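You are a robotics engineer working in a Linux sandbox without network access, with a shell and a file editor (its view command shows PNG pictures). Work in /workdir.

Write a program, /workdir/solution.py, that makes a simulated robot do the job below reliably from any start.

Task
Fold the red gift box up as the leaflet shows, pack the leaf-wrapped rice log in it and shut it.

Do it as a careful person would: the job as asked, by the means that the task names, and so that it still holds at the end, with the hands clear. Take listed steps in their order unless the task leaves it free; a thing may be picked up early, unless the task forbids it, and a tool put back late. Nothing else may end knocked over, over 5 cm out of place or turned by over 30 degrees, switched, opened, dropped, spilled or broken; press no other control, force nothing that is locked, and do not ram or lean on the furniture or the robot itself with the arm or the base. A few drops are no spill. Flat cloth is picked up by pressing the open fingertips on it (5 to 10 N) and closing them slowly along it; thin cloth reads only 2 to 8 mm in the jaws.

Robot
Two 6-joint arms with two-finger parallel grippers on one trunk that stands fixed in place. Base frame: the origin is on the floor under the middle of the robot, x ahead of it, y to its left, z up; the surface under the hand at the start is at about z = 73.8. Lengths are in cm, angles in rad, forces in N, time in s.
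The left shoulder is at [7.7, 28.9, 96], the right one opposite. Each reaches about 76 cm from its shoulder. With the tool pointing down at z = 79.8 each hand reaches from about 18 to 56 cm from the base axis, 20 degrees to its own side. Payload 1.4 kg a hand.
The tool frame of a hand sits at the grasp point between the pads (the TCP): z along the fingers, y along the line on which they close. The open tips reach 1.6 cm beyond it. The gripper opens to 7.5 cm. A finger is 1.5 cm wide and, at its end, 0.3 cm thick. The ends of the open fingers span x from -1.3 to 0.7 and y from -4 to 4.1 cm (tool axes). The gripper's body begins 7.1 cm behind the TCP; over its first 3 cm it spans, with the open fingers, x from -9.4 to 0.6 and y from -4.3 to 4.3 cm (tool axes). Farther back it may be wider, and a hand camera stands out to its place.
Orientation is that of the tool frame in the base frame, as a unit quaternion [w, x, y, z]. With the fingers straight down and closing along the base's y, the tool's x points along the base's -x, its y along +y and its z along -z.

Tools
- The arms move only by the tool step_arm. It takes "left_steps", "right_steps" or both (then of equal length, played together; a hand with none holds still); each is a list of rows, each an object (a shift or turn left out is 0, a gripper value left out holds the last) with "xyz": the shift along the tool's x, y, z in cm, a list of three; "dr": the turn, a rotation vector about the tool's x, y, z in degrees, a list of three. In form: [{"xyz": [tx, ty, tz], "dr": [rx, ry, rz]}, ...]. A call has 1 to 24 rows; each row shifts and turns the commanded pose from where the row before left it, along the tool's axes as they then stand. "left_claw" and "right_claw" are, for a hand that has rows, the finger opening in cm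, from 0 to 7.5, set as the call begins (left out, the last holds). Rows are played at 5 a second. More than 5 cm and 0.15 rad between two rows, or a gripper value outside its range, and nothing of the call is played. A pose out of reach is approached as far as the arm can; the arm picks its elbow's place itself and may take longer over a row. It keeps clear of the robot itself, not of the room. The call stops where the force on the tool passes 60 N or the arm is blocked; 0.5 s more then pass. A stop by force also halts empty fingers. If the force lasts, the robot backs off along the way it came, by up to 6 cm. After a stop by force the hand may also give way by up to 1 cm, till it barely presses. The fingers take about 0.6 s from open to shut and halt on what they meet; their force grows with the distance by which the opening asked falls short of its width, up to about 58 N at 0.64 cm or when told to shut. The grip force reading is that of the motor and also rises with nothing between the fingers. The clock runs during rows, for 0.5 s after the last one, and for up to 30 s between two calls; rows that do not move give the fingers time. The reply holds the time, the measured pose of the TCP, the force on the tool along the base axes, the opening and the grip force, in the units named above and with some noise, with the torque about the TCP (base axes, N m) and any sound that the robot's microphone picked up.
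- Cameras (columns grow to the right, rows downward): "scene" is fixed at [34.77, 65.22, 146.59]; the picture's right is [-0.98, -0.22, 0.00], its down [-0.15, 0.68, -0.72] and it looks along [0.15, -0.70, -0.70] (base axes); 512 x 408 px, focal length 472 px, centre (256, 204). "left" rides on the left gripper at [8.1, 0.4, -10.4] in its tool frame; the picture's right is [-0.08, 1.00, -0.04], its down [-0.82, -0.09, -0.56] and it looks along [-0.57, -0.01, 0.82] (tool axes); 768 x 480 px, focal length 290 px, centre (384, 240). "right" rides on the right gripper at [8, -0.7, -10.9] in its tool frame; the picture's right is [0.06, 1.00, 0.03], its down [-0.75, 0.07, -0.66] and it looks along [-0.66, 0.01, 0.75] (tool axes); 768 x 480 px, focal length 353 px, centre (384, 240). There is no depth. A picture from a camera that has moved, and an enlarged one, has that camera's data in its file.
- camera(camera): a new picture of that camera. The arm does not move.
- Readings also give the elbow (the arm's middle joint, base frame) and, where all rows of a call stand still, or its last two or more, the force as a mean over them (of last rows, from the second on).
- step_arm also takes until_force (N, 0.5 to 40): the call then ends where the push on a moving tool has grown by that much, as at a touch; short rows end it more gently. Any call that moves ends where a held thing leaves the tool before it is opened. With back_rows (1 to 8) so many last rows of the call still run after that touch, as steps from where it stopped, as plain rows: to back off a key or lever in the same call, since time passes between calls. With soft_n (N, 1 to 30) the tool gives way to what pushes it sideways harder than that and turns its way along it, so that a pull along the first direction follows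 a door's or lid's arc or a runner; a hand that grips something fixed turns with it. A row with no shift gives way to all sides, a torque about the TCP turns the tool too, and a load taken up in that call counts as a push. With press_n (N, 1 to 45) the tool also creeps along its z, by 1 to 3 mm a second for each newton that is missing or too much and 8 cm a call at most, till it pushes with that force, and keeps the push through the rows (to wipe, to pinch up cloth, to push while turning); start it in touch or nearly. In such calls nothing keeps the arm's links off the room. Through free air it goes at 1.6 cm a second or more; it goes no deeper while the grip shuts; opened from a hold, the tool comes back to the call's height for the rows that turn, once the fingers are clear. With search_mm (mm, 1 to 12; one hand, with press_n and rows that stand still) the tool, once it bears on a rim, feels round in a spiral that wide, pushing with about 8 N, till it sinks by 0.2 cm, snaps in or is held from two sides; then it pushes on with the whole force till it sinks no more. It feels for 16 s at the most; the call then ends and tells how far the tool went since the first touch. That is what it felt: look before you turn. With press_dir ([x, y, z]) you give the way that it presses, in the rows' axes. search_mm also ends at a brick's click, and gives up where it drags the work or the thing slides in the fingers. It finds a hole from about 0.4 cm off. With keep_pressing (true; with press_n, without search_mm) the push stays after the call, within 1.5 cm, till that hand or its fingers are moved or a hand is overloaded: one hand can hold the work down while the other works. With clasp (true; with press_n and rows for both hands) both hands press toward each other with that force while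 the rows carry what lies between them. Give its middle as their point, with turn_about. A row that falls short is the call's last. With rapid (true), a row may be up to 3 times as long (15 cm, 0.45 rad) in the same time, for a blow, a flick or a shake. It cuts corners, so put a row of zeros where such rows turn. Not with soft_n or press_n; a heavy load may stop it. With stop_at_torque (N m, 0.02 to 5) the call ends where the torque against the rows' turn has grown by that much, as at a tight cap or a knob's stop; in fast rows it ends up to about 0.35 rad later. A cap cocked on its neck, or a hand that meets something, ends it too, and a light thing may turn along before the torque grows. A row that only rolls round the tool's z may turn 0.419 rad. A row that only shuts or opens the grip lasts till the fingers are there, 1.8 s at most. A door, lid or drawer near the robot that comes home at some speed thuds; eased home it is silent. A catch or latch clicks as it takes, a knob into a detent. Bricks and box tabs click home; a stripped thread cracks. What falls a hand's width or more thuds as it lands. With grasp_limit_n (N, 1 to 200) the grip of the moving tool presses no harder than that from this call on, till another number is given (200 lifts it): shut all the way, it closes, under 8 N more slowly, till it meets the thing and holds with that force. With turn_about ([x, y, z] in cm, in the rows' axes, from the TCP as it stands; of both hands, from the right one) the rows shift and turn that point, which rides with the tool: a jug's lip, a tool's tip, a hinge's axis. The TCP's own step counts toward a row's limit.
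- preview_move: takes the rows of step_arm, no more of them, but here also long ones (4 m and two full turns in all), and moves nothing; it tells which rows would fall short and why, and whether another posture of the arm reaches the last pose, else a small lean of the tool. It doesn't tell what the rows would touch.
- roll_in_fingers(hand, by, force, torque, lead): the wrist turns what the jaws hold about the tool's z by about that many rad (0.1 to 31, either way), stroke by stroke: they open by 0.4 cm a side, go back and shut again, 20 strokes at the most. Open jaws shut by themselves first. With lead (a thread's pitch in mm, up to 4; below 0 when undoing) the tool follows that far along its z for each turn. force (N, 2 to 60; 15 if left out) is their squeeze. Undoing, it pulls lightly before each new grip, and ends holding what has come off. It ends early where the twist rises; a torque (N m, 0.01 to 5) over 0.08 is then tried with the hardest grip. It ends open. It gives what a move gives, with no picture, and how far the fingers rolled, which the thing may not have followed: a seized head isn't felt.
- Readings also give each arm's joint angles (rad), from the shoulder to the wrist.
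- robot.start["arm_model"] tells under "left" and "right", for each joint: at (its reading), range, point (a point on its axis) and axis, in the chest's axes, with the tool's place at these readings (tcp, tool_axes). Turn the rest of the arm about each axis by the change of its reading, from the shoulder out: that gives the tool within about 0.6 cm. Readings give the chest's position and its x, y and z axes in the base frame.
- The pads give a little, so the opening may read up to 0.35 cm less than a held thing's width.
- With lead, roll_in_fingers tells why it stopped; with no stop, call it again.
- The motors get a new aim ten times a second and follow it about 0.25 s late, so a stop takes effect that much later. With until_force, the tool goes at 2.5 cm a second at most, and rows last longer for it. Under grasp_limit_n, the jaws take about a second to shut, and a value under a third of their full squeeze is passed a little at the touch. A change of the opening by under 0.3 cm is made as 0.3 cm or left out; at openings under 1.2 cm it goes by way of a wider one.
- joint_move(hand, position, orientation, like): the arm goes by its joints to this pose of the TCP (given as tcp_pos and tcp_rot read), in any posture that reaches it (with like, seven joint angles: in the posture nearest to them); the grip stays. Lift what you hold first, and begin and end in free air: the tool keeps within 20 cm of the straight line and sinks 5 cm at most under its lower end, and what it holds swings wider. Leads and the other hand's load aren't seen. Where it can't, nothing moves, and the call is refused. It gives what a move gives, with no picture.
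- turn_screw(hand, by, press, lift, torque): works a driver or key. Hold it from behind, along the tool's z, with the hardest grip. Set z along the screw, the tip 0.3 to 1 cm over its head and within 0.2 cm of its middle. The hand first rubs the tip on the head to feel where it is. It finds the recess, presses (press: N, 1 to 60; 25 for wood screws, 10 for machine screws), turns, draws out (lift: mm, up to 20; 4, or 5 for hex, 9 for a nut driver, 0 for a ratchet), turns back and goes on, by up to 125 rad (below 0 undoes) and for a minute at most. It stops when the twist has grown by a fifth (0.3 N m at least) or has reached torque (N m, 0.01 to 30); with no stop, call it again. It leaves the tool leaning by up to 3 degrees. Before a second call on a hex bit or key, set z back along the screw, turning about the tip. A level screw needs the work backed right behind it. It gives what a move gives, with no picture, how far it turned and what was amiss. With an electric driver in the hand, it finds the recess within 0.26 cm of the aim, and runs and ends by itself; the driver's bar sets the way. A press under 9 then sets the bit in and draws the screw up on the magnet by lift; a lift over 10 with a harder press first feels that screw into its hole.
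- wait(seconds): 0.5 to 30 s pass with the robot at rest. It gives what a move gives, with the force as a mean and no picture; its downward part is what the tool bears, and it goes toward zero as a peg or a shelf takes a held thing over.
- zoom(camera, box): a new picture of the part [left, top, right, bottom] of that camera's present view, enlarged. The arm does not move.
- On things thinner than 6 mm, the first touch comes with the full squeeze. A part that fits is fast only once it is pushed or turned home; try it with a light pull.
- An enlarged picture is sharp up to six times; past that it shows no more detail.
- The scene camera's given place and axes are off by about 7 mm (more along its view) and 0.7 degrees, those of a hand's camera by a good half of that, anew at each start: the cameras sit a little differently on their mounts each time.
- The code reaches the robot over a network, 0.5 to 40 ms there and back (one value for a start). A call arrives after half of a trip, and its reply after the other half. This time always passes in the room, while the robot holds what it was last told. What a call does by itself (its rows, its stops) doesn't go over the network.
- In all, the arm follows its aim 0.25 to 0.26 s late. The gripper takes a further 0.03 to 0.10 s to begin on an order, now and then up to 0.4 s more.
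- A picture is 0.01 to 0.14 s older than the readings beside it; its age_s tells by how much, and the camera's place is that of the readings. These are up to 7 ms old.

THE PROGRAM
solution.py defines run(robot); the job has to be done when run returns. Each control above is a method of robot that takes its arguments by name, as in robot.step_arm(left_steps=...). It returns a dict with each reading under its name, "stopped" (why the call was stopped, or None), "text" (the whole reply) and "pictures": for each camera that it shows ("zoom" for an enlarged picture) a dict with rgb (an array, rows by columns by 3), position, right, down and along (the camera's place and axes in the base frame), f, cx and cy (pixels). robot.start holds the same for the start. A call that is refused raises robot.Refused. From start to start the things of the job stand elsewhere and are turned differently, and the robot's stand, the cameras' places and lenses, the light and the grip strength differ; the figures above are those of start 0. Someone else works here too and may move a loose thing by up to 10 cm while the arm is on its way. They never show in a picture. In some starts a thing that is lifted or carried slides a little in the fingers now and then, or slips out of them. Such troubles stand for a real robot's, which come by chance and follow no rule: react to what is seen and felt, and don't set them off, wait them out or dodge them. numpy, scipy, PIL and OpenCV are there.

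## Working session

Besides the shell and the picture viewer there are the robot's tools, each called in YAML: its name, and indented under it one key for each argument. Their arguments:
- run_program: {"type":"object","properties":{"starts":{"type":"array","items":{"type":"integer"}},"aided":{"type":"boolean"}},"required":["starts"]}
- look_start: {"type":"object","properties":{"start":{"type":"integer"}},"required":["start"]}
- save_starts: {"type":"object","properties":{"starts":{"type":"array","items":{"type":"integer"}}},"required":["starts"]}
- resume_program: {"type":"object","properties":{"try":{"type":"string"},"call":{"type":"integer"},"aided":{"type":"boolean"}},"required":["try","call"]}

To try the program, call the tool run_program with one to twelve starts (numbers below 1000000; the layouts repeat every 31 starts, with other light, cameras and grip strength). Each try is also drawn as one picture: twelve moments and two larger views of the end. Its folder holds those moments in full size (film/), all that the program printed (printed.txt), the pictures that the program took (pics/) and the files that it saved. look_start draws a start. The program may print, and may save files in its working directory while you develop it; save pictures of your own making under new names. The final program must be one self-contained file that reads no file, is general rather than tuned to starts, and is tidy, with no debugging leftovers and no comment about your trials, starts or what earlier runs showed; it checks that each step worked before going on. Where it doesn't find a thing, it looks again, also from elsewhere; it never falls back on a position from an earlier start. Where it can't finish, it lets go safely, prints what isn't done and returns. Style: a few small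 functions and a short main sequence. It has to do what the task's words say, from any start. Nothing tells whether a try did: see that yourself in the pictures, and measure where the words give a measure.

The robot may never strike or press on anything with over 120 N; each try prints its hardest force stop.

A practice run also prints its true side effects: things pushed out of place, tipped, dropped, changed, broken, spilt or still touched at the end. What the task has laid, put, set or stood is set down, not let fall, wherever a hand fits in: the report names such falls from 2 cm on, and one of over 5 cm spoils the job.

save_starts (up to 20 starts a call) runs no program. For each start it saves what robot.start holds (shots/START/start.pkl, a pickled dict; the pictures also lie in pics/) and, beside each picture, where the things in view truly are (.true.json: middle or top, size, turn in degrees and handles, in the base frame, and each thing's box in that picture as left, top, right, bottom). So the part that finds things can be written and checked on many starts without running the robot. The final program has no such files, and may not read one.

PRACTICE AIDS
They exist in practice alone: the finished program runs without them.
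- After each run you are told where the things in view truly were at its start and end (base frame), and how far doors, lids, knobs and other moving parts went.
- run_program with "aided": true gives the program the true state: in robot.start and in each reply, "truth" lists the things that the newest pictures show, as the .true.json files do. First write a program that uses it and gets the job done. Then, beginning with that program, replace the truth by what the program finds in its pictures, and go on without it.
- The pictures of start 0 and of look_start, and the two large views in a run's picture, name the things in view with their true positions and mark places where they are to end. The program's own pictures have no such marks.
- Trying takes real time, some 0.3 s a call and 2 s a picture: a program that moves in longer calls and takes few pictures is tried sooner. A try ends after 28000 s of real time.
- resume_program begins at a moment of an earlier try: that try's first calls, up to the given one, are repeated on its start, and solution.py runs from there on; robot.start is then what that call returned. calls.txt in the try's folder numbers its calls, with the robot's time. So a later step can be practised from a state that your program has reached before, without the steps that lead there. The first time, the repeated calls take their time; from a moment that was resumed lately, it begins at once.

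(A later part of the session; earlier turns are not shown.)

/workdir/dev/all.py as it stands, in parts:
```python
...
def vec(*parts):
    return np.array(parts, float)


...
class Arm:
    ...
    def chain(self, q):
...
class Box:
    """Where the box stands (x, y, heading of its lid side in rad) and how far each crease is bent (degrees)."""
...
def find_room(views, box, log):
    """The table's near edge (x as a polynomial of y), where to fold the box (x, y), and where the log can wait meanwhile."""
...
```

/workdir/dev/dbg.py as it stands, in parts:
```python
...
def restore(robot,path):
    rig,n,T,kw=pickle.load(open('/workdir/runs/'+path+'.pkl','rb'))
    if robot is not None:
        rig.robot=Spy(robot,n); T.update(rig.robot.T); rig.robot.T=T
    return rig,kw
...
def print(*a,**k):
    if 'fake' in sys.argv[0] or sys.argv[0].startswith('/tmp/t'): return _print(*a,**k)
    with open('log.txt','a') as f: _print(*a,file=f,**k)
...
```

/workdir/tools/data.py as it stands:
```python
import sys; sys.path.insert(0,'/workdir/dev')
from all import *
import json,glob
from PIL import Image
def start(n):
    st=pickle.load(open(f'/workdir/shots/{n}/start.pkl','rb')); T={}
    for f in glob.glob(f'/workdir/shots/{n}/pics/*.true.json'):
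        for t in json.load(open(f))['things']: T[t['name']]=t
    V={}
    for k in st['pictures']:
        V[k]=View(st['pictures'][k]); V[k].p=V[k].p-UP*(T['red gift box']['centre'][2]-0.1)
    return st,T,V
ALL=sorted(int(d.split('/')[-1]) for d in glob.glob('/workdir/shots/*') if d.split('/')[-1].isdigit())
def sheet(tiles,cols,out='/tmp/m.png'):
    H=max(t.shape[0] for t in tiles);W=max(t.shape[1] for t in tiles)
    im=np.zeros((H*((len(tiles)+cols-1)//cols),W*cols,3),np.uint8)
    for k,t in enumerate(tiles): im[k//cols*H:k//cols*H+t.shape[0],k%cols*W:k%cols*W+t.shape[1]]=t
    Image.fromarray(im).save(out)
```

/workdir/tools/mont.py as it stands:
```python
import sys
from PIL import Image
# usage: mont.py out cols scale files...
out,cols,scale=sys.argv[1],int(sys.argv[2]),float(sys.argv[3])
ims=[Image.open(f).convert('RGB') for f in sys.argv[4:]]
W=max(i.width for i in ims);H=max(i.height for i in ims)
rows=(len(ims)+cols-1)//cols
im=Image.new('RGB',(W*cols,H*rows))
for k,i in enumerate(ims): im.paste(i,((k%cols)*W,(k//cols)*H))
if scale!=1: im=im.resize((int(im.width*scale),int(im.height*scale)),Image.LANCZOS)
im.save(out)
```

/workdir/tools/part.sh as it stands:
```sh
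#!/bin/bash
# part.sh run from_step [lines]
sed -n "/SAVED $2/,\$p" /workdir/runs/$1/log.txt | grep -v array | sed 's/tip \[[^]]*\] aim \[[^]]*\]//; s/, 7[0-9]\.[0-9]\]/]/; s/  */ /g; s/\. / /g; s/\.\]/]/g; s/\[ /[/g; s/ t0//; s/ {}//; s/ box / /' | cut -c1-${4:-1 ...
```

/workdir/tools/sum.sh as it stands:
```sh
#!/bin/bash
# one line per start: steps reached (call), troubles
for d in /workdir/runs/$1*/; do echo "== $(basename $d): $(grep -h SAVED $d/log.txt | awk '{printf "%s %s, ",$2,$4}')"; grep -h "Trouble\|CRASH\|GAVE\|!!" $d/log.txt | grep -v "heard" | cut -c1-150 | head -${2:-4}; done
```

run_program:
  starts: [9,21,2,13,4,17]
  aided: true

```text
start 9: the program ran to its end; ended at 1544 s after 967 calls; force stops 0; side effects: none; picture: runs/082_start9/film.png
truly, at the start (base frame, cm): red gift box middle [34.0, 15.9, 75.0], turned -149.0 degrees; leaf-wrapped rice log middle [39.8, -15.7, 77.1], turned 148.0 degrees; red gift box inside top [34.2, 15.6, 75.1], turned -149.0 degrees; filter chamber middle [34.9, -42.4, 77.5], turned -50.0 degrees; red gift box front wall middle [29.9, 22.7, 75.0], turned to -0.0 degrees (shut 90.0, open 0.0); red gift box left front ear middle [39.4, 28.3, 75.0], turned to -0.0 degrees (shut 90.0, open 0.0); red gift box left outer wall middle [44.2, 22.1, 75.0], turned to -0.0 degrees (shut 90.0, open 0.0); red gift box back wall middle [38.1, 9.1, 75.0], turned to -0.1 degrees (shut 90.0, open 0.0); glass with sweet milk middle [29.9, -57.3, 78.9], turned -107.0 degrees; red gift box left wall top middle [46.8, 23.7, 75.0], turned to -0.0 degrees (shut 90.0, open 0.0); red gift box right front ear middle [20.5, 16.8, 75.0], turned to -0.0 degrees (shut 90.0, open 0.0); red gift box right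 outer wall middle [23.8, 9.7, 75.0], turned to -0.0 degrees (shut 90.0, open 0.0); red gift box left back ear middle [47.5, 15.0, 75.1], turned to -0.0 degrees (shut 90.0, open 0.0); red gift box left inner wall middle [49.4, 25.3, 75.0], turned to -0.0 degrees (shut 90.0, open 0.0); red gift box right back ear middle [28.6, 3.5, 75.0], turned to -0.0 degrees (shut 90.0, open 0.0); red gift box right wall top middle [21.1, 8.1, 75.0], turned to -0.0 degrees (shut 90.0, open 0.0)
truly, at the end (base frame, cm): red gift box middle [40.7, 4.4, 75.0], turned -99.0 degrees; leaf-wrapped rice log middle [61.5, -18.9, 77.1], turned 144.0 degrees; red gift box inside top [41.1, 4.3, 75.1], turned -99.0 degrees; red gift box left inner wall middle [43.1, 18.7, 79.2], turned to 80.7 degrees (shut 90.0, open 0.0); red gift box left front ear middle [39.3, 13.7, 77.8], turned to 88.1 degrees (shut 90.0, open 0.0); red gift box right inner wall middle [37.9, -13.2, 76.1], turned to 18.8 degrees (shut 90.0, open 0.0); red gift box left wall top middle [43.1, 19.1, 76.4], turned to 8.7 degrees (shut 90.0, open 0.0); filter chamber middle [34.9, -42.4, 77.5], turned -50.0 degrees; red gift box left outer wall middle [42.7, 16.1, 75.7], turned to 12.5 degrees (shut 90.0, open 0.0); red gift box left lid wing middle [51.3, 13.1, 84.9], turned to 14.8 degrees (shut 90.0, open 0.0); red gift box right lid wing middle [48.4, -7.3, 84.6], turned to -1.4 degrees (shut 90.0, open 0.0); red gift box right wall top middle [38.3, -10.4, 75.1], turned to 0.6 degrees (shut 90.0, open 0.0); red gift box front wall middle [35.6, 5.2, 77.9], turned to 88.5 degrees (shut 90.0, open 0.0); red gift box left back ear middle [45.5, 12.5, 78.1], turned to 92.0 degrees (shut 90.0, open 0.0); red gift box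 right front ear middle [36.4, -3.8, 77.8], turned to 91.9 degrees (shut 90.0, open 0.0); red gift box right outer wall middle [38.8, -7.4, 75.1], turned to 0.6 degrees (shut 90.0, open 0.0)
truly, parts that move: red gift box front wall turns from 90 (shut) to 0 (open) degrees: -0 at the start, -0 to 150 on the way, 88.5 at the end; red gift box left front ear turns from 90 (shut) to 0 (open) degrees: -0 at the start, -27.7 to 172 on the way, 88.1 at the end; red gift box left outer wall turns from 90 (shut) to 0 (open) degrees: -0 at the start, -1.3 to 90.5 on the way, 12.5 at the end; red gift box back wall turns from 90 (shut) to 0 (open) degrees: -0.1 at the start, -1.2 to 144.3 on the way, 79.1 at the end; red gift box left wall top turns from 90 (shut) to 0 (open) degrees: -0 at the start, -4.6 to 24.3 on the way, 8.7 at the end; red gift box right front ear turns from 90 (shut) to 0 (open) degrees: -0 at the start, -27.7 to 172 on the way, 91.9 at the end; red gift box right outer wall turns from 90 (shut) to 0 (open) degrees: -0 at the start, -0.1 to 1.4 on the way, 0.6 at the end; red gift box left back ear turns from 90 (shut) to 0 (open) degrees: -0 at the start, -7.6 to 162.6 on the way, 92 at the end

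start 21: the program ran to its end; ended at 123 s after 78 calls; force stops 0; side effects: none; picture: runs/082_start21/film.png
truly, at the start (base frame, cm): red gift box middle [48.1, 6.6, 74.0], turned -89.0 degrees; leaf-wrapped rice log middle [69.9, -12.1, 76.1], turned -17.0 degrees; red gift box inside top [48.5, 6.6, 74.1], turned -89.0 degrees; glass with sweet milk middle [46.5, -54.7, 78.2], turned -105.0 degrees; filter chamber middle [50.3, -46.7, 76.7], turned -104.0 degrees; coffee serving tray middle [53.8, -70.0, 75.0], turned -124.0 degrees; filter plate middle [68.2, -58.7, 75.0], turned -49.0 degrees; red gift box left inner wall middle [48.0, 24.7, 74.0], turned to -0.0 degrees (shut 90.0, open 0.0); red gift box left front ear middle [40.3, 17.6, 74.0], turned to -0.0 degrees (shut 90.0, open 0.0); red gift box left wall top middle [48.0, 21.7, 74.0], turned to -0.0 degrees (shut 90.0, open 0.0); filter press middle [45.2, -89.7, 75.7], turned -91.0 degrees
truly, at the end (base frame, cm): red gift box middle [41.5, -3.8, 74.0], turned -60.0 degrees; leaf-wrapped rice log middle [63.1, -18.7, 76.1], turned -50.0 degrees; red gift box inside top [41.8, -3.6, 74.1], turned -60.0 degrees; red gift box left inner wall middle [32.3, 11.7, 74.0], turned to -0.0 degrees (shut 90.0, open 0.0); red gift box right front ear middle [40.4, -17.3, 74.0], turned to 0.0 degrees (shut 90.0, open 0.0); red gift box left wall top middle [33.9, 9.1, 74.0], turned to -0.0 degrees (shut 90.0, open 0.0); red gift box front wall middle [34.7, -7.8, 74.0], turned to -0.0 degrees (shut 90.0, open 0.0); red gift box left outer wall middle [35.4, 6.5, 74.0], turned to -0.0 degrees (shut 90.0, open 0.0); red gift box left back ear middle [42.6, 9.7, 74.0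], turned to -0.0 degrees (shut 90.0, open 0.0); red gift box left front ear middle [29.2, 1.8, 74.0], turned to -0.0 degrees (shut 90.0, open 0.0); red gift box right outer wall middle [47.5, -14.1, 74.0], turned to 0.0 degrees (shut 90.0, open 0.0); red gift box right wall top middle [49.1, -16.8, 74.0], turned to -0.0 degrees (shut 90.0, open 0.0); red gift box right inner wall middle [50.6, -19.4, 74.0], turned to -0.0 degrees (shut 90.0, open 0.0); red gift box left lid wing middle [49.9, 13.2, 74.0], turned to 0.0 degrees (shut 90.0, open 0.0); filter chamber middle [50.3, -46.7, 76.7], turned -104.0 degrees; red gift box right back ear middle [53.8, -9.4, 74.0], turned to 0.0 degrees (shut 90.0, open 0.0)
truly, parts that move: red gift box left inner wall turns from 90 (shut) to 0 (open) degrees: -0 at the start, -0 to -0 on the way, -0 at the end; red gift box left front ear turns from 90 (shut) to 0 (open) degrees: -0 at the start, -0 to -0 on the way, -0 at the end; red gift box left wall top turns from 90 (shut) to 0 (open) degrees: -0 at the start, -0 to -0 on the way, -0 at the end; red gift box left outer wall turns from 90 (shut) to 0 (open) degrees: -0 at the start, -0 to -0 on the way, -0 at the end; red gift box front wall turns from 90 (shut) to 0 (open) degrees: -0 at the start, -0 to -0 on the way, -0 at the end; red gift box right front ear turns from 90 (shut) to 0 (open) degrees: -0 at the start, -0 to -0 on the way, 0 at the end; red gift box right inner wall turns from 90 (shut) to 0 (open) degrees: -0 at the start, -0 to -0 on the way, -0 at the end; red gift box right wall top turns from 90 (shut) to 0 (open) degrees: -0 at the start, -0 to -0 on the way, -0 at the end

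start 2: the program ran to its end; ended at 356 s after 198 calls; force stops 0; side effects: gift box right inner is still touched; picture: runs/082_start2/film.png
truly, at the start (base frame, cm): red gift box middle [48.2, 11.6, 73.5], turned -83.0 degrees; leaf-wrapped rice log middle [67.4, -9.9, 75.6], turned -75.0 degrees; red gift box inside top [48.6, 11.7, 73.6], turned -83.0 degrees; glass with sweet milk middle [45.0, -51.0, 77.3], turned -45.0 degrees; red gift box left front ear middle [39.1, 21.6, 73.5], turned to -0.0 degrees (shut 90.0, open 0.0); red gift box front wall middle [40.4, 10.6, 73.5], turned to -0.0 degrees (shut 90.0, open 0.0); red gift box left outer wall middle [46.7, 23.5, 73.5], turned to 0.0 degrees (shut 90.0, open 0.0); red gift box left wall top middle [46.3, 26.5, 73.5], turned to -0.0 degrees (shut 90.0, open 0.0); red gift box left inner wall middle [46.0, 29.5, 73.5], turned to -0.0 degrees (shut 90.0, open 0.0); filter chamber middle [54.0, -43.1, 76.0], turned -113.0 degrees; red gift box left back ear middle [54.6, 23.6, 73.5], turned to -0.0 degrees (shut 90.0, open 0.0); red gift box right front ear middle [41.9, -0.3, 73.5], turned to -0.0 degrees (shut 90.0, open 0.0); red gift box back wall middle [56.1, 12.6, 73.5], turned to -0.0 degrees (shut 90.0, open 0.0); filter plate middle [61.7, -47.9, 74.4], turned -72.0 degrees; red gift box right outer wall middle [49.7, -0.2, 73.5], turned to -0.0 degrees (shut 90.0, open 0.0); coffee serving tray middle [57.4, -66.9, 74.5], turned -119.0 degrees
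truly, at the end (base frame, cm): red gift box middle [21.3, -4.3, 14.8], turned 147.0 degrees; leaf-wrapped rice log middle [62.7, -18.9, 75.6], turned -51.0 degrees; red gift box inside top [21.3, -3.9, 14.6], turned 147.0 degrees; glass with sweet milk middle [45.0, -51.0, 77.3], turned -45.0 degrees; filter chamber middle [54.0, -43.1, 76.0], turned -113.0 degrees
truly, parts that move: red gift box left front ear turns from 90 (shut) to 0 (open) degrees: -0 at the start, -0 to -0 on the way, -0 at the end; red gift box front wall turns from 90 (shut) to 0 (open) degrees: -0 at the start, -0 to 3.9 on the way, 2.9 at the end; red gift box left outer wall turns from 90 (shut) to 0 (open) degrees: 0 at the start, -0.5 to 0.1 on the way, -0.5 at the end; red gift box left wall top turns from 90 (shut) to 0 (open) degrees: -0 at the start, -0 to -0 on the way, -0 at the end; red gift box left inner wall turns from 90 (shut) to 0 (open) degrees: -0 at the start, -0 to -0 on the way, -0 at the end; red gift box left back ear turns from 90 (shut) to 0 (open) degrees: -0 at the start, -0 to -0 on the way, -0 at the end; red gift box right front ear turns from 90 (shut) to 0 (open) degrees: -0 at the start, -0 to -0 on the way, -0 at the end; red gift box back wall turns from 90 (shut) to 0 (open) degrees: -0 at the start, -0.3 to -0 on the way, -0.1 at the end

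start 13: the program ran to its end; ended at 1217 s after 762 calls; force stops 0; side effects: none; picture: runs/082_start13/film.png
truly, at the start (base frame, cm): red gift box middle [49.3, 11.5, 74.8], turned -6.0 degrees; leaf-wrapped rice log middle [55.3, -7.7, 76.9], turned 57.0 degrees; red gift box inside top [49.4, 11.9, 74.9], turned -6.0 degrees; red gift box left inner wall middle [31.4, 13.4, 74.8], turned to -0.0 degrees (shut 90.0, open 0.0); red gift box left wall top middle [34.4, 13.1, 74.8], turned to -0.0 degrees (shut 90.0, open 0.0); red gift box left outer wall middle [37.5, 12.8, 74.8], turned to -0.0 degrees (shut 90.0, open 0.0); glass with sweet milk middle [46.5, -48.1, 78.6], turned -106.0 degrees; red gift box left back ear middle [39.2, 20.4, 74.8], turned to -0.0 degrees (shut 90.0, open 0.0); filter chamber middle [45.0, -33.2, 77.2], turned -102.0 degrees; red gift box left front ear middle [37.5, 4.9, 74.8], turned to -0.0 degrees (shut 90.0, open 0.0); red gift box left lid wing middle [40.7, 28.4, 74.8], turned to -0.0 degrees (shut 90.0, open 0.0); red gift box back wall middle [50.2, 19.4, 74.8], turned to -0.0 degrees (shut 90.0, open 0.0); red gift box front wall middle [48.5, 3.6, 74.8], turned to -0.0 degrees (shut 90.0, open 0.0); red gift box lid middle [51.0, 27.2, 74.8], turned to -0.0 degrees (shut 90.0, open 0.0); red gift box tuck flap middle [51.8, 34.7, 74.8], turned to 0.0 degrees (shut 90.0, open 0.0); filter plate middle [63.3, -44.1, 75.7], turned -106.0 degrees
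truly, at the end (base frame, cm): red gift box middle [40.3, 4.2, 74.8], turned -82.0 degrees; leaf-wrapped rice log middle [64.5, -18.4, 76.9], turned 130.0 degrees; red gift box inside top [40.7, 4.3, 74.9], turned -82.0 degrees; red gift box left lid wing middle [46.4, 15.6, 84.9], turned to 5.3 degrees (shut 90.0, open 0.0); red gift box left wall top middle [39.0, 13.0, 80.5], turned to 90.3 degrees (shut 90.0, open 0.0); red gift box left front ear middle [36.2, 12.6, 77.5], turned to 89.8 degrees (shut 90.0, open 0.0); red gift box left outer wall middle [39.0, 13.3, 77.7], turned to 89.5 degrees (shut 90.0, open 0.0); red gift box left inner wall middle [39.0, 12.7, 77.8], turned to 89.0 degrees (shut 90.0, open 0.0); red gift box right inner wall middle [41.8, -6.4, 82.0], turned to 9.0 degrees (shut 90.0, open 0.0); red gift box right wall top middle [42.0, -8.1, 79.5], turned to 65.0 degrees (shut 90.0, open 0.0); red gift box tuck flap middle [51.7, 5.9, 91.2], turned to 10.4 degrees (shut 90.0, open 0.0); red gift box right lid wing middle [49.5, -4.9, 84.8], turned to -0.0 degrees (shut 90.0, open 0.0); red gift box right front ear middle [38.6, -4.7, 77.5], turned to 95.6 degrees (shut 90.0, open 0.0); red gift box right outer wall middle [41.8, -6.5, 77.1], turned to 51.6 degrees (shut 90.0, open 0.0); red gift box lid middle [47.9, 5.3, 84.7], turned to -34.9 degrees (shut 90.0, open 0.0); red gift box front wall middle [35.2, 3.5, 77.6], turned to 90.5 degrees (shut 90.0, open 0.0)
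truly, parts that move: red gift box left inner wall turns from 90 (shut) to 0 (open) degrees: -0 at the start, -0 to 104.4 on the way, 89 at the end; red gift box left wall top turns from 90 (shut) to 0 (open) degrees: -0 at the start, -0 to 100.8 on the way, 90.3 at the end; red gift box left outer wall turns from 90 (shut) to 0 (open) degrees: -0 at the start, -0.1 to 90.5 on the way, 89.5 at the end; red gift box left back ear turns from 90 (shut) to 0 (open) degrees: -0 at the start, -6.9 to 167.1 on the way, 89.8 at the end; red gift box left front ear turns from 90 (shut) to 0 (open) degrees: -0 at the start, -26.9 to 172 on the way, 89.8 at the end; red gift box left lid wing turns from 90 (shut) to 0 (open) degrees: -0 at the start, -0 to 5.3 on the way, 5.3 at the end; red gift box back wall turns from 90 (shut) to 0 (open) degrees: -0 at the start, -1.3 to 144.5 on the way, 91.1 at the end; red gift box front wall turns from 90 (shut) to 0 (open) degrees: -0 at the start, -0 to 148.8 on the way, 90.5 at the end

start 4: the program ran to its end; ended at 234 s after 158 calls; force stops 0; side effects: none; picture: runs/082_start4/film.png
truly, at the start (base frame, cm): red gift box middle [42.9, 16.5, 74.4], turned -147.0 degrees; leaf-wrapped rice log middle [48.1, -14.3, 76.5], turned 30.0 degrees; red gift box inside top [43.1, 16.1, 74.5], turned -147.0 degrees; glass with sweet milk middle [28.7, -51.4, 78.3], turned -42.0 degrees; filter chamber middle [41.9, -37.8, 76.9], turned -105.0 degrees; red gift box front wall middle [38.5, 23.1, 74.4], turned to -0.0 degrees (shut 90.0, open 0.0); red gift box right front ear middle [29.3, 17.0, 74.4], turned to -0.0 degrees (shut 90.0, open 0.0); filter plate middle [50.2, -48.4, 75.3], turned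 -93.0 degrees; red gift box right outer wall middle [32.8, 10.0, 74.4], turned to -0.0 degrees (shut 90.0, open 0.0); red gift box right wall top middle [30.3, 8.3, 74.4], turned to -0.0 degrees (shut 90.0, open 0.0); red gift box left front ear middle [47.9, 29.0, 74.4], turned to -0.0 degrees (shut 90.0, open 0.0); red gift box right inner wall middle [27.7, 6.6, 74.4], turned to -0.0 degrees (shut 90.0, open 0.0); red gift box right back ear middle [37.8, 3.9, 74.4], turned to -0.0 degrees (shut 90.0, open 0.0); red gift box back wall middle [47.2, 9.8, 74.4], turned to -0.0 degrees (shut 90.0, open 0.0); red gift box left outer wall middle [52.9, 23.0, 74.4], turned to -0.0 degrees (shut 90.0, open 0.0); coffee serving tray middle [44.3, -65.3, 75.4], turned -49.0 degrees
truly, at the end (base frame, cm): red gift box middle [42.9, 16.5, 74.4], turned -147.0 degrees; leaf-wrapped rice log middle [41.2, -15.7, 76.5], turned 14.0 degrees; red gift box inside top [43.1, 16.1, 74.5], turned -147.0 degrees; red gift box right front ear middle [29.3, 17.0, 74.4], turned to -0.0 degrees (shut 90.0, open 0.0); red gift box front wall middle [38.5, 23.1, 74.4], turned to -0.0 degrees (shut 90.0, open 0.0); red gift box right outer wall middle [32.8, 10.0, 74.4], turned to -0.0 degrees (shut 90.0, open 0.0); red gift box right wall top middle [30.3, 8.3, 74.4], turned to -0.0 degrees (shut 90.0, open 0.0); red gift box right inner wall middle [27.7, 6.6, 74.4], turned to -0.0 degrees (shut 90.0, open 0.0); red gift box left front ear middle [47.9, 29.0, 74.4], turned to -0.0 degrees (shut 90.0, open 0.0); red gift box right lid wing middle [42.9, -2.5, 74.4], turned to -0.0 degrees (shut 90.0, open 0.0); red gift box right back ear middle [37.8, 3.9, 74.4], turned to -0.0 degrees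 (shut 90.0, open 0.0); red gift box left outer wall middle [52.9, 23.0, 74.4], turned to -0.0 degrees (shut 90.0, open 0.0); red gift box back wall middle [47.2, 9.8, 74.4], turned to -0.0 degrees (shut 90.0, open 0.0); red gift box left wall top middle [55.5, 24.7, 74.4], turned to -0.0 degrees (shut 90.0, open 0.0); red gift box left inner wall middle [58.0, 26.3, 74.4], turned to -0.0 degrees (shut 90.0, open 0.0); red gift box tuck flap middle [55.6, -3.1, 74.4], turned to 0.0 degrees (shut 90.0, open 0.0)
truly, parts that move: red gift box front wall turns from 90 (shut) to 0 (open) degrees: -0 at the start, -0 to -0 on the way, -0 at the end; red gift box right front ear turns from 90 (shut) to 0 (open) degrees: -0 at the start, -0 to -0 on the way, -0 at the end; red gift box right outer wall turns from 90 (shut) to 0 (open) degrees: -0 at the start, -0 to -0 on the way, -0 at the end; red gift box right wall top turns from 90 (shut) to 0 (open) degrees: -0 at the start, -0 to -0 on the way, -0 at the end; red gift box left front ear turns from 90 (shut) to 0 (open) degrees: -0 at the start, -0 to -0 on the way, -0 at the end; red gift box right inner wall turns from 90 (shut) to 0 (open) degrees: -0 at the start, -0 to -0 on the way, -0 at the end; red gift box right back ear turns from 90 (shut) to 0 (open) degrees: -0 at the start, -0 to -0 on the way, -0 at the end; red gift box back wall turns from 90 (shut) to 0 (open) degrees: -0 at the start, -0 to -0 on the way, -0 at the end

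start 17: the program ran to its end; ended at 1456 s after 938 calls; force stops 2, the hardest at 60 N; side effects: none; picture: runs/082_start17/film.png
truly, at the start (base frame, cm): red gift box middle [36.3, 6.3, 73.7], turned -95.0 degrees; leaf-wrapped rice log middle [46.0, -20.4, 75.8], turned 148.0 degrees; red gift box inside top [36.7, 6.3, 73.8], turned -95.0 degrees; glass with sweet milk middle [36.7, -56.3, 77.4], turned -68.0 degrees; filter chamber middle [34.2, -47.5, 76.0], turned -64.0 degrees; red gift box left front ear middle [29.6, 18.1, 73.7], turned to -0.0 degrees (shut 90.0, open 0.0); red gift box left outer wall middle [37.4, 18.2, 73.7], turned to -0.0 degrees (shut 90.0, open 0.0); red gift box front wall middle [28.4, 7.1, 73.7], turned to -0.0 degrees (shut 90.0, open 0.0); red gift box left wall top middle [37.7, 21.3, 73.7], turned to -0.0 degrees (shut 90.0, open 0.0); filter plate middle [52.6, -49.0, 74.5], turned -102.0 degrees; red gift box left inner wall middle [38.0, 24.3, 73.7], turned to -0.0 degrees (shut 90.0, open 0.0); red gift box left back ear middle [45.1, 16.6, 73.7], turned to -0.0 degrees (shut 90.0, open 0.0); red gift box back wall middle [44.2, 5.6, 73.7], turned to -0.0 degrees (shut 90.0, open 0.0); coffee serving tray middle [48.0, -70.7, 74.6], turned -95.0 degrees; red gift box right front ear middle [27.5, -4.0, 73.7], turned to -0.0 degrees (shut 90.0, open 0.0); red gift box right outer wall middle [35.2, -5.6, 73.7], turned to -0.0 degrees (shut 90.0, open 0.0)
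truly, at the end (base frame, cm): red gift box middle [43.8, 1.7, 73.7], turned -96.0 degrees; leaf-wrapped rice log middle [57.1, -20.2, 75.8], turned 142.0 degrees; red gift box inside top [44.2, 1.7, 73.8], turned -96.0 degrees; red gift box left inner wall middle [45.2, 16.0, 78.1], turned to 61.4 degrees (shut 90.0, open 0.0); red gift box right inner wall middle [42.0, -16.1, 74.5], turned to 17.8 degrees (shut 90.0, open 0.0); red gift box left front ear middle [41.6, 10.8, 76.5], turned to 89.0 degrees (shut 90.0, open 0.0); red gift box left wall top middle [45.2, 16.4, 75.2], turned to 27.6 degrees (shut 90.0, open 0.0); red gift box right front ear middle [39.8, -7.1, 76.5], turned to 82.6 degrees (shut 90.0, open 0.0); red gift box right wall top middle [42.3, -13.3, 73.7], turned to -0.0 degrees (shut 90.0, open 0.0); red gift box right lid wing middle [51.9, -9.5, 83.3], turned to -1.1 degrees (shut 90.0, open 0.0); red gift box left outer wall middle [44.9, 13.5, 74.4], turned to 13.7 degrees (shut 90.0, open 0.0); red gift box left lid wing middle [53.8, 11.1, 83.4], turned to 3.7 degrees (shut 90.0, open 0.0); filter chamber middle [34.2, -47.5, 76.0], turned -64.0 degrees; red gift box right outer wall middle [42.6, -10.2, 73.7], turned to 0.1 degrees (shut 90.0, open 0.0); red gift box left back ear middle [48.0, 10.2, 76.7], turned to 88.9 degrees (shut 90.0, open 0.0); red gift box right back ear middle [46.3, -7.5, 76.7], turned to 88.0 degrees (shut 90.0, open 0.0)
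truly, parts that move: red gift box left front ear turns from 90 (shut) to 0 (open) degrees: -0 at the start, -18.3 to 172 on the way, 89 at the end; red gift box left outer wall turns from 90 (shut) to 0 (open) degrees: -0 at the start, -1.4 to 90.9 on the way, 13.7 at the end; red gift box front wall turns from 90 (shut) to 0 (open) degrees: -0 at the start, -0 to 145.9 on the way, 85.8 at the end; red gift box left wall top turns from 90 (shut) to 0 (open) degrees: -0 at the start, -4.4 to 66.4 on the way, 27.6 at the end; red gift box left inner wall turns from 90 (shut) to 0 (open) degrees: -0 at the start, -0.2 to 135.5 on the way, 61.4 at the end; red gift box left back ear turns from 90 (shut) to 0 (open) degrees: -0 at the start, -9.5 to 171.9 on the way, 88.9 at the end; red gift box back wall turns from 90 (shut) to 0 (open) degrees: -0 at the start, -1.1 to 145.1 on the way, 80.4 at the end; red gift box right front ear turns from 90 (shut) to 0 (open) degrees: -0 at the start, -18.3 to 172 on the way, 82.6 at the end
```

```bash
cd /workdir; tools/sum.sh 082
```

```text
== 082_start13: set_up 51, lay_ready 111, raise_front 175, raise_back 251, face_front 261, lift_sides 296, fold_ears 364, roll_left 440, 
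Trouble in roll_right: a side does not lock
Trouble in roll_right: a side does not lock
Trouble in roll_right: a side does not lock
GAVE UP
== 082_start17: set_up 62, lay_ready 142, raise_front 195, raise_back 294, face_front 304, lift_sides 364, fold_ears 423, 
   !! 76 stopped in row 2 (right hand): the force on the tool passed its limit at 60 N (the reading stopped in row 2 (right hand): the force on the to
   !! 93 stopped in row 17 (right hand): the force on the tool passed its limit at 60 N (the readin stopped in row 17 (right hand): the force on the t
   pry front 5 143 |5.41 -0.30 t-1.3 F7 g4 |4.54 -0.37 t58.2 F13 g6 |4.13 0.65 t34.5 F4 g4    !! 162  left hand oor: row 1 (row 1: the arm can't take 
   pry front 38 143 |1.50 0.18 t-3.5 F6 g2 |2.11 -0.25 t56.7 F16 g5    !! 174 stopped in row 6 (left hand): the held thing left the tool; the commande
== 082_start2: set_up 53, lay_ready 132, 
Trouble in raise_front: the left hand cannot reach [27.4 -5.9  9. ]
   !! 186  left hand oor: row 17 (row 17: the arm would meet the other arm; short by 1.5 cm and 0.035 rad)
Trouble in raise_front: the left arm was stopped on its way
   !! 192  left hand oor: row 17 (row 17: the arm would meet the other arm; short by 0.6 cm and 0.017 rad)
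== 082_start21: set_up 51, 
Trouble in lay_ready: the right hand cannot reach [ 50.  -19.6   0. ]
Trouble in lay_ready: the right hand cannot reach [ 49.9 -19.7   0. ]
Trouble in lay_ready: the right hand cannot reach [ 49.9 -19.7   0. ]
GAVE UP
== 082_start4: 
   !! 53  right hand oor: row 11 (row 11: the arm would meet the other arm; short by 2.4 cm and 0.017 rad)
Trouble in set_up: the right arm was stopped on its way
   !! 55  left hand oor: row 1 (row 1: the arm would meet the other arm; short by 0.4 cm and 0.105 rad)
   !! 102  right hand oor: row 11 (row 11: the arm would meet the other arm; short by 2.2 cm and 0.017 rad)
== 082_start9: set_up 51, lay_ready 147, raise_front 237, raise_back 336, face_front 346, lift_sides 404, fold_ears 450, 
Trouble in roll_left: a side does not lock
Trouble in roll_left: a side does not lock
Trouble in roll_left: a side does not lock
GAVE UP
```

```bash
cd /workdir
tools/part.sh 082_start2 set_up 32 150; echo; sed 's/  */ /g' runs/082_start4/log.txt | grep -v array | cut -c1-150 | head -6; tools/part.sh 082_start17 set_up 10 220
```

```text
SAVED set_up call 53
 lag 3.0 0.0 [1 7 6] #64 shoved [43.73 -2.7 ] 44.0 pred 43,-2 41 [42.7, -2.6] 44 
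 lag 2.7 -2.9 [5 1 1] #73 shoved [46.93 12.77] 62.0 pred 47,10 59 [46.0, 13.0] 62 
 lag 2.5 -1.0 [-4 4 7] #82 shoved [42.48 -3.59] 83.6 pred 43,-2 78 [41.4, -3.4] 83 
 lag 0.8 -0.3 [8 0 3] #90 shoved [43.45 5.75] 92.7 pred 44,6 92 [42.5, 5.9] 92 
off [0.92 -0.51 0.01]
#132 survey [43.4 5.4] 93 [42.5, 5.9] 92 
SAVED lay_ready call 132
 pry front 0 143 |6.97 -0.97 t-1.1 F23 g5 |0.00 -0.51 t52.3 F3 g30 |0.00 1.32 t31.8 F2 g30 
#145 survey [43 4.9] 92 [42.1, 5.4] 91 F=3
 pry front 4 143 |6.03 -0.55 t-1.4 F6 g4 |0.00 -0.18 t52.7 F4 g10 |0.00 1.38 t31.8 F-1 g10 
#157 survey [42.2 5.6] 96 [41.3, 6.1] 96 
 pry front 3 143 |6.72 -0.76 t-0.3 F22 g7 |0.00 -0.85 t50.4 F3 g2 !! 164 heard: thud
|0.00 1.37 t31.6 F0 g2 
#170 survey [53.6 -9.5] 134 OFF[31.51 -4.68 -1.81] {F?:3>-13 B?:-0>24 lid?:-0>19 tuck?:-0>17} [21.2, -4.3, 14.8] -123 t130 
#173 survey [37.8 -18.5] 168 OFF[15.67 -13.67 -1.21] {F?:3>99 B?:-0>-15 lid?:-0>-24 tuck?:-0>9 eBR?:0>-9} [21.2, -4.3, 14.8] -123 t130 
#176 survey [30.4 -3.7] 174 OFF[8.33 1.15 -1.12] {F?:3>105 lid?:-0>-48 tuck?:-0>-11 eBR?:0>-9 oR?:-1>6 iR?:1>-13} [21.2, -4.3, 14.8] -123 t130 
Trouble in raise_front: the left hand cannot reach [27.4 -5.9 9 ]
 at [('raise_front', 1413), ('lay_wall_over', 1085), ('hold_down', 1030), ('fly', 855)]
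#179 survey [32.3 -18.4] 124 OFF[10.15 -13.62 -1.99] {F?:3>-2 B?:-0>-7 lid?:-0>-38 tuck?:-0>-10 eFL?:0>20 eBL?:0>23 oL?:-0>65 iL?:-0>5 wL?:0>-13 eFR?:
#182 survey [30 -12.7] 115 OFF[7.93 -7.86 -2.13] {F?:3>83 B?:-0>-13 lid?:-0>-57 tuck?:-0>38 eFL?:0>24 eBL?:0>66 oL?:-0>78 wL?:0>94 eFR?:0>81 eBR?:0>-1
#185 survey [29.8 -10.8] 113 OFF[7.71 -6.03 -2.17] {F?:3>98 B?:-0>-9 lid?:-0>-64 tuck?:-0>24 eBL?:0>87 oL?:-0>79 iL?:-0>6 wL?:0>92 eFR?:0>99 eBR?:0>64
 !! 186 left hand oor: row 17 (row 17: the arm would meet the other arm; short by 1.5 cm and 0.035 rad)
The left arm's aim stays uncertain: it found no way there; nothing moved
Trouble in raise_front: the left arm was stopped on its way
 at [('put_in_place', 1403), ('turn_box', 1152), ('fly', 856), ('travel', 849)]
#191 survey [30.1 -11.3] 115 OFF[7.9 -6.51 -2.15] {F?:3>93 B?:-0>-14 lid?:-0>-64 tuck?:-0>26 eFL?:0>-12 eBL?:0>87 oL?:-0>76 iL?:-0>3 wL?:0>-13 eFR?:0>
 !! 192 left hand oor: row 17 (row 17: the arm would meet the other arm; short by 0.6 cm and 0.017 rad)
The left arm's aim stays uncertain: it found no way there; nothing moved
Trouble in raise_front: the left arm was stopped on its way
 at [('put_in_place', 1403), ('turn_box', 1152), ('fly', 856), ('travel', 849)]
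 !! 194 left hand oor: row 1 (row 1: the arm would meet the other arm; short by 1.4 cm and 0.0 rad)

#39 cal [42.72 15.85] -57.4 [42. 3.] [ 60.64 -19.22 0.7 ] box [42.9, 16.5, 74.4] -57 t0 
 !! 53 right hand oor: row 11 (row 11: the arm would meet the other arm; short by 2.4 cm and 0.017 rad)
Trouble in set_up: the right arm was stopped on its way
 at [('set_up', 1385), ('put_log_aside', 951), ('pick_log', 918), ('fly', 856), ('travel', 849)]
 !! 55 left hand oor: row 1 (row 1: the arm would meet the other arm; short by 0.4 cm and 0.105 rad)
The left arm's aim stays uncertain: it found no way there; nothing moved
SAVED set_up call 62
 lag 2.1 -0.1 [7 3 6] #73 shoved [30.01 3.46] 21.8 pred 30,3 22 [31.4, 3.3] 22 
 !! 76 stopped in row 2 (right hand): the force on the tool passed its limit at 60 N (the reading stopped in row 2 (right hand): the force on the tool passed its limit at 60 N (the readings are from after the
 lag 2.9 -2.7 [6 4 7] #83 shoved [36.77 6.14] 52.5 pred 36,5 53 [38.2, 5.9] 52 
 lag 1.6 1.4 [4 3 5] #91 shoved [40.69 -2.02] 76.7 pred 39,-4 75 [42.1, -2.2] 77 
 !! 93 stopped in row 17 (right hand): the force on the tool passed its limit at 60 N (the readin stopped in row 17 (right hand): the force on the tool passed its limit at 60 N (the readings are from after th
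 lag 3.0 0.9 [-4 -9 9] #100 shoved [42.23 4.61] 90.4 pred 43,6 93 [43.7, 4.4] 91 
off [-1.83 0.37 -0.01]
#142 survey [41.9 4.8] 90 [43.7, 4.4] 91 
SAVED lay_ready call 142
```

```bash
cd /workdir && sed -n '74,77p;92,94p' runs/082_start17/calls.txt | cut -c1-250; sed -n '158,167p' runs/082_start2/calls.txt | cut -c1-200; ls runs/082_start2 runs/082_start2/film | tr '\n' ' '; ls runs/082_start2/pics | grep png | sed -n '60,75p' | tr '\n' ' '; python3 tools/mont.py /tmp/m.png 2 0.8 $(ls runs/082_start2/pics/*zoom.png | tail -9 | head -2) runs/082_start2/pics/000_scene.png runs/082_start17/pics/000_scene.png
```

```text
74 98.8 s step_arm
75 104.2 s step_arm
76 105.0 s step_arm
77 105.7 s joint_move
92 134.6 s step_arm
93 138.6 s step_arm
94 139.3 s joint_move
158 276.1 s step_arm
159 279.5 s step_arm
160 285.0 s step_arm
161 290.5 s step_arm
162 295.8 s step_arm
163 301.1 s step_arm
164 302.9 s step_arm
165 303.8 s step_arm
166 305.1 s step_arm
167 308.2 s step_arm
runs/082_start2: calls.txt film film.png lay_ready.pkl log.txt pics printed.txt set_up.pkl solution.py sv132.pkl sv145.pkl sv157.pkl sv170.pkl sv173.pkl sv176.pkl sv179.pkl sv182.pkl sv185.pkl sv191.pkl  runs/082_start2/film: 00_0s.png 01_18s.png 02_52s.png 03_52s.png 04_69s.png 05_87s.png 06_129s.png 07_149s.png 08_183s.png 09_224s.png 10_312s.png 11_356s.png 141_right.png 143_right.png 146_right.png 148_scene.png 149_zoom.png 152_left.png 153_right.png 154_zoom.png 168_left.png 169_right.png 170_zoom.png 182_left.png 183_right.png 184_zoom.png 197_left.png 198_right.png 
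```

View /tmp/m.png

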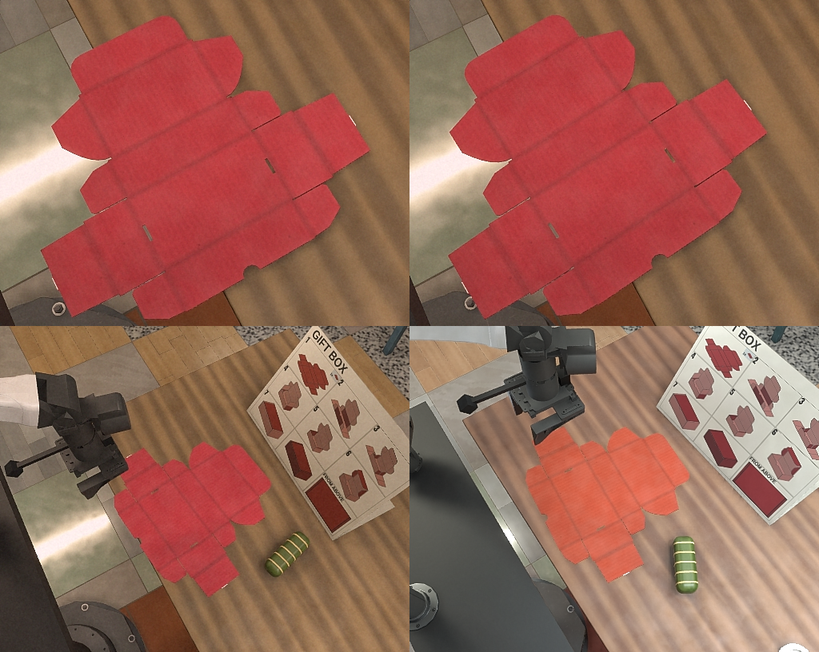

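```bash
cd /workdir && cat > /tmp/t6.py <<'E'
import sys; sys.path.insert(0,'/workdir/tools')
from data import *
for r in (2,9,13,17,21): print(r,np.round(restore(None,'082_start%d/set_up'%r)[0].edge,2),end='; ')
seen=set(); out={}
for n in ALL:
    if n%31 in seen: continue
    seen.add(n%31); st,T,V=start(n); b=T['red gift box']; l=T['leaf-wrapped rice log']
    box=Box(vec(*b['centre'][:2],np.radians(b['yaw']+90))); log=vec(*l['centre'][:2],np.radians(l['yaw']+90))
    e,c,s=find_room([V['scene'],V['left'],V['right']],box,log); out[n%31]=(e,box.place,log,s,c)
print(); print(' '.join('%d:%d,%.2f'%(n,e[1],e[0]) for n,(e,*_) in sorted(out.items())))
pickle.dump(out,open('/tmp/layouts.pkl','wb'))
E
python3 /tmp/t6.py; grep -o "!! 76.*" runs/082_start17/log.txt | cut -c1-50; grep -n "60 N" runs/082_start17/printed.txt | head -3
```

```text
2 [-0.04 39.  ]; 9 [-0.04 20.  ]; 13 [-0.04 27.  ]; 17 [-0. 21.]; 21 [-0. 38.]; 
0:27,-0.00 1:31,-0.00 2:38,-0.04 3:25,-0.08 4:24,0.04 5:29,-0.00 6:23,-0.00 7:36,-0.20 8:21,-0.08 9:19,-0.04 10:29,-0.00 11:25,-0.04 12:27,-0.04 13:28,-0.04 14:27,-0.00 15:30,0.08 16:16,0.20 17:22,-0.00 18:30,0.12 19:30,-0.04 20:27,0.12 21:38,-0.00 22:27,0.04 23:29,-0.00 24:30,0.04 25:30,-0.04 26:24,-0.12 27:33,-0.28 28:26,-0.00 29:24,-0.00 30:21,0.08
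!! 76 stopped in row 2 (right hand): the force on 
```

```bash
cd /workdir && sed -n '40,54p' runs/082_start4/calls.txt | awk '{printf "%s:%s ",$1,$4}'; ls runs/082_start4/pics | grep png | sed -n '20,32p' | tr '\n' ' '; cat > /tmp/t7.py <<'E'
import sys; sys.path.insert(0,'/workdir/tools')
from data import *
rig,_=restore(None,'082_start21/set_up'); a=rig.right
for q2 in (0.2,0.3,0.45,0.6,0.72,0.85):
    p,R,pts,ax=a.chain(vec(0,1.3,q2,1.0,1.57,0)); J=np.c_[np.cross(ax,p-pts)/100,ax]
    print(q2,np.linalg.norm(pts[3]-pts[1]).round(1),np.linalg.norm(np.linalg.inv(J)[:3,2]).round(1),end=' | ')
E
python3 /tmp/t7.py; python3 tools/mont.py /tmp/m.png 3 0.5 $(ls runs/082_start4/pics/*.png | sed -n '24,29p')
```

```text
40:camera 41:camera 42:step_arm 43:camera 44:step_arm 45:step_arm 46:step_arm 47:step_arm 48:step_arm 49:step_arm 50:camera 51:step_arm 52:camera 53:step_arm 54:joint_move 039_right.png 041_right.png 044_scene.png 045_zoom.png 046_scene.png 047_scene.png 048_scene.png 049_scene.png 052_right.png 061_scene.png 063_right.png 074_scene.png 075_zoom.png 0.2 51.6 192.5 | 0.3 51.6 129.8 | 0.45 51.3 37.0 | 0.6 50.8 21.7 | 0.72 50.1 16.3 | 0.85 49.2 12.9 | 
```

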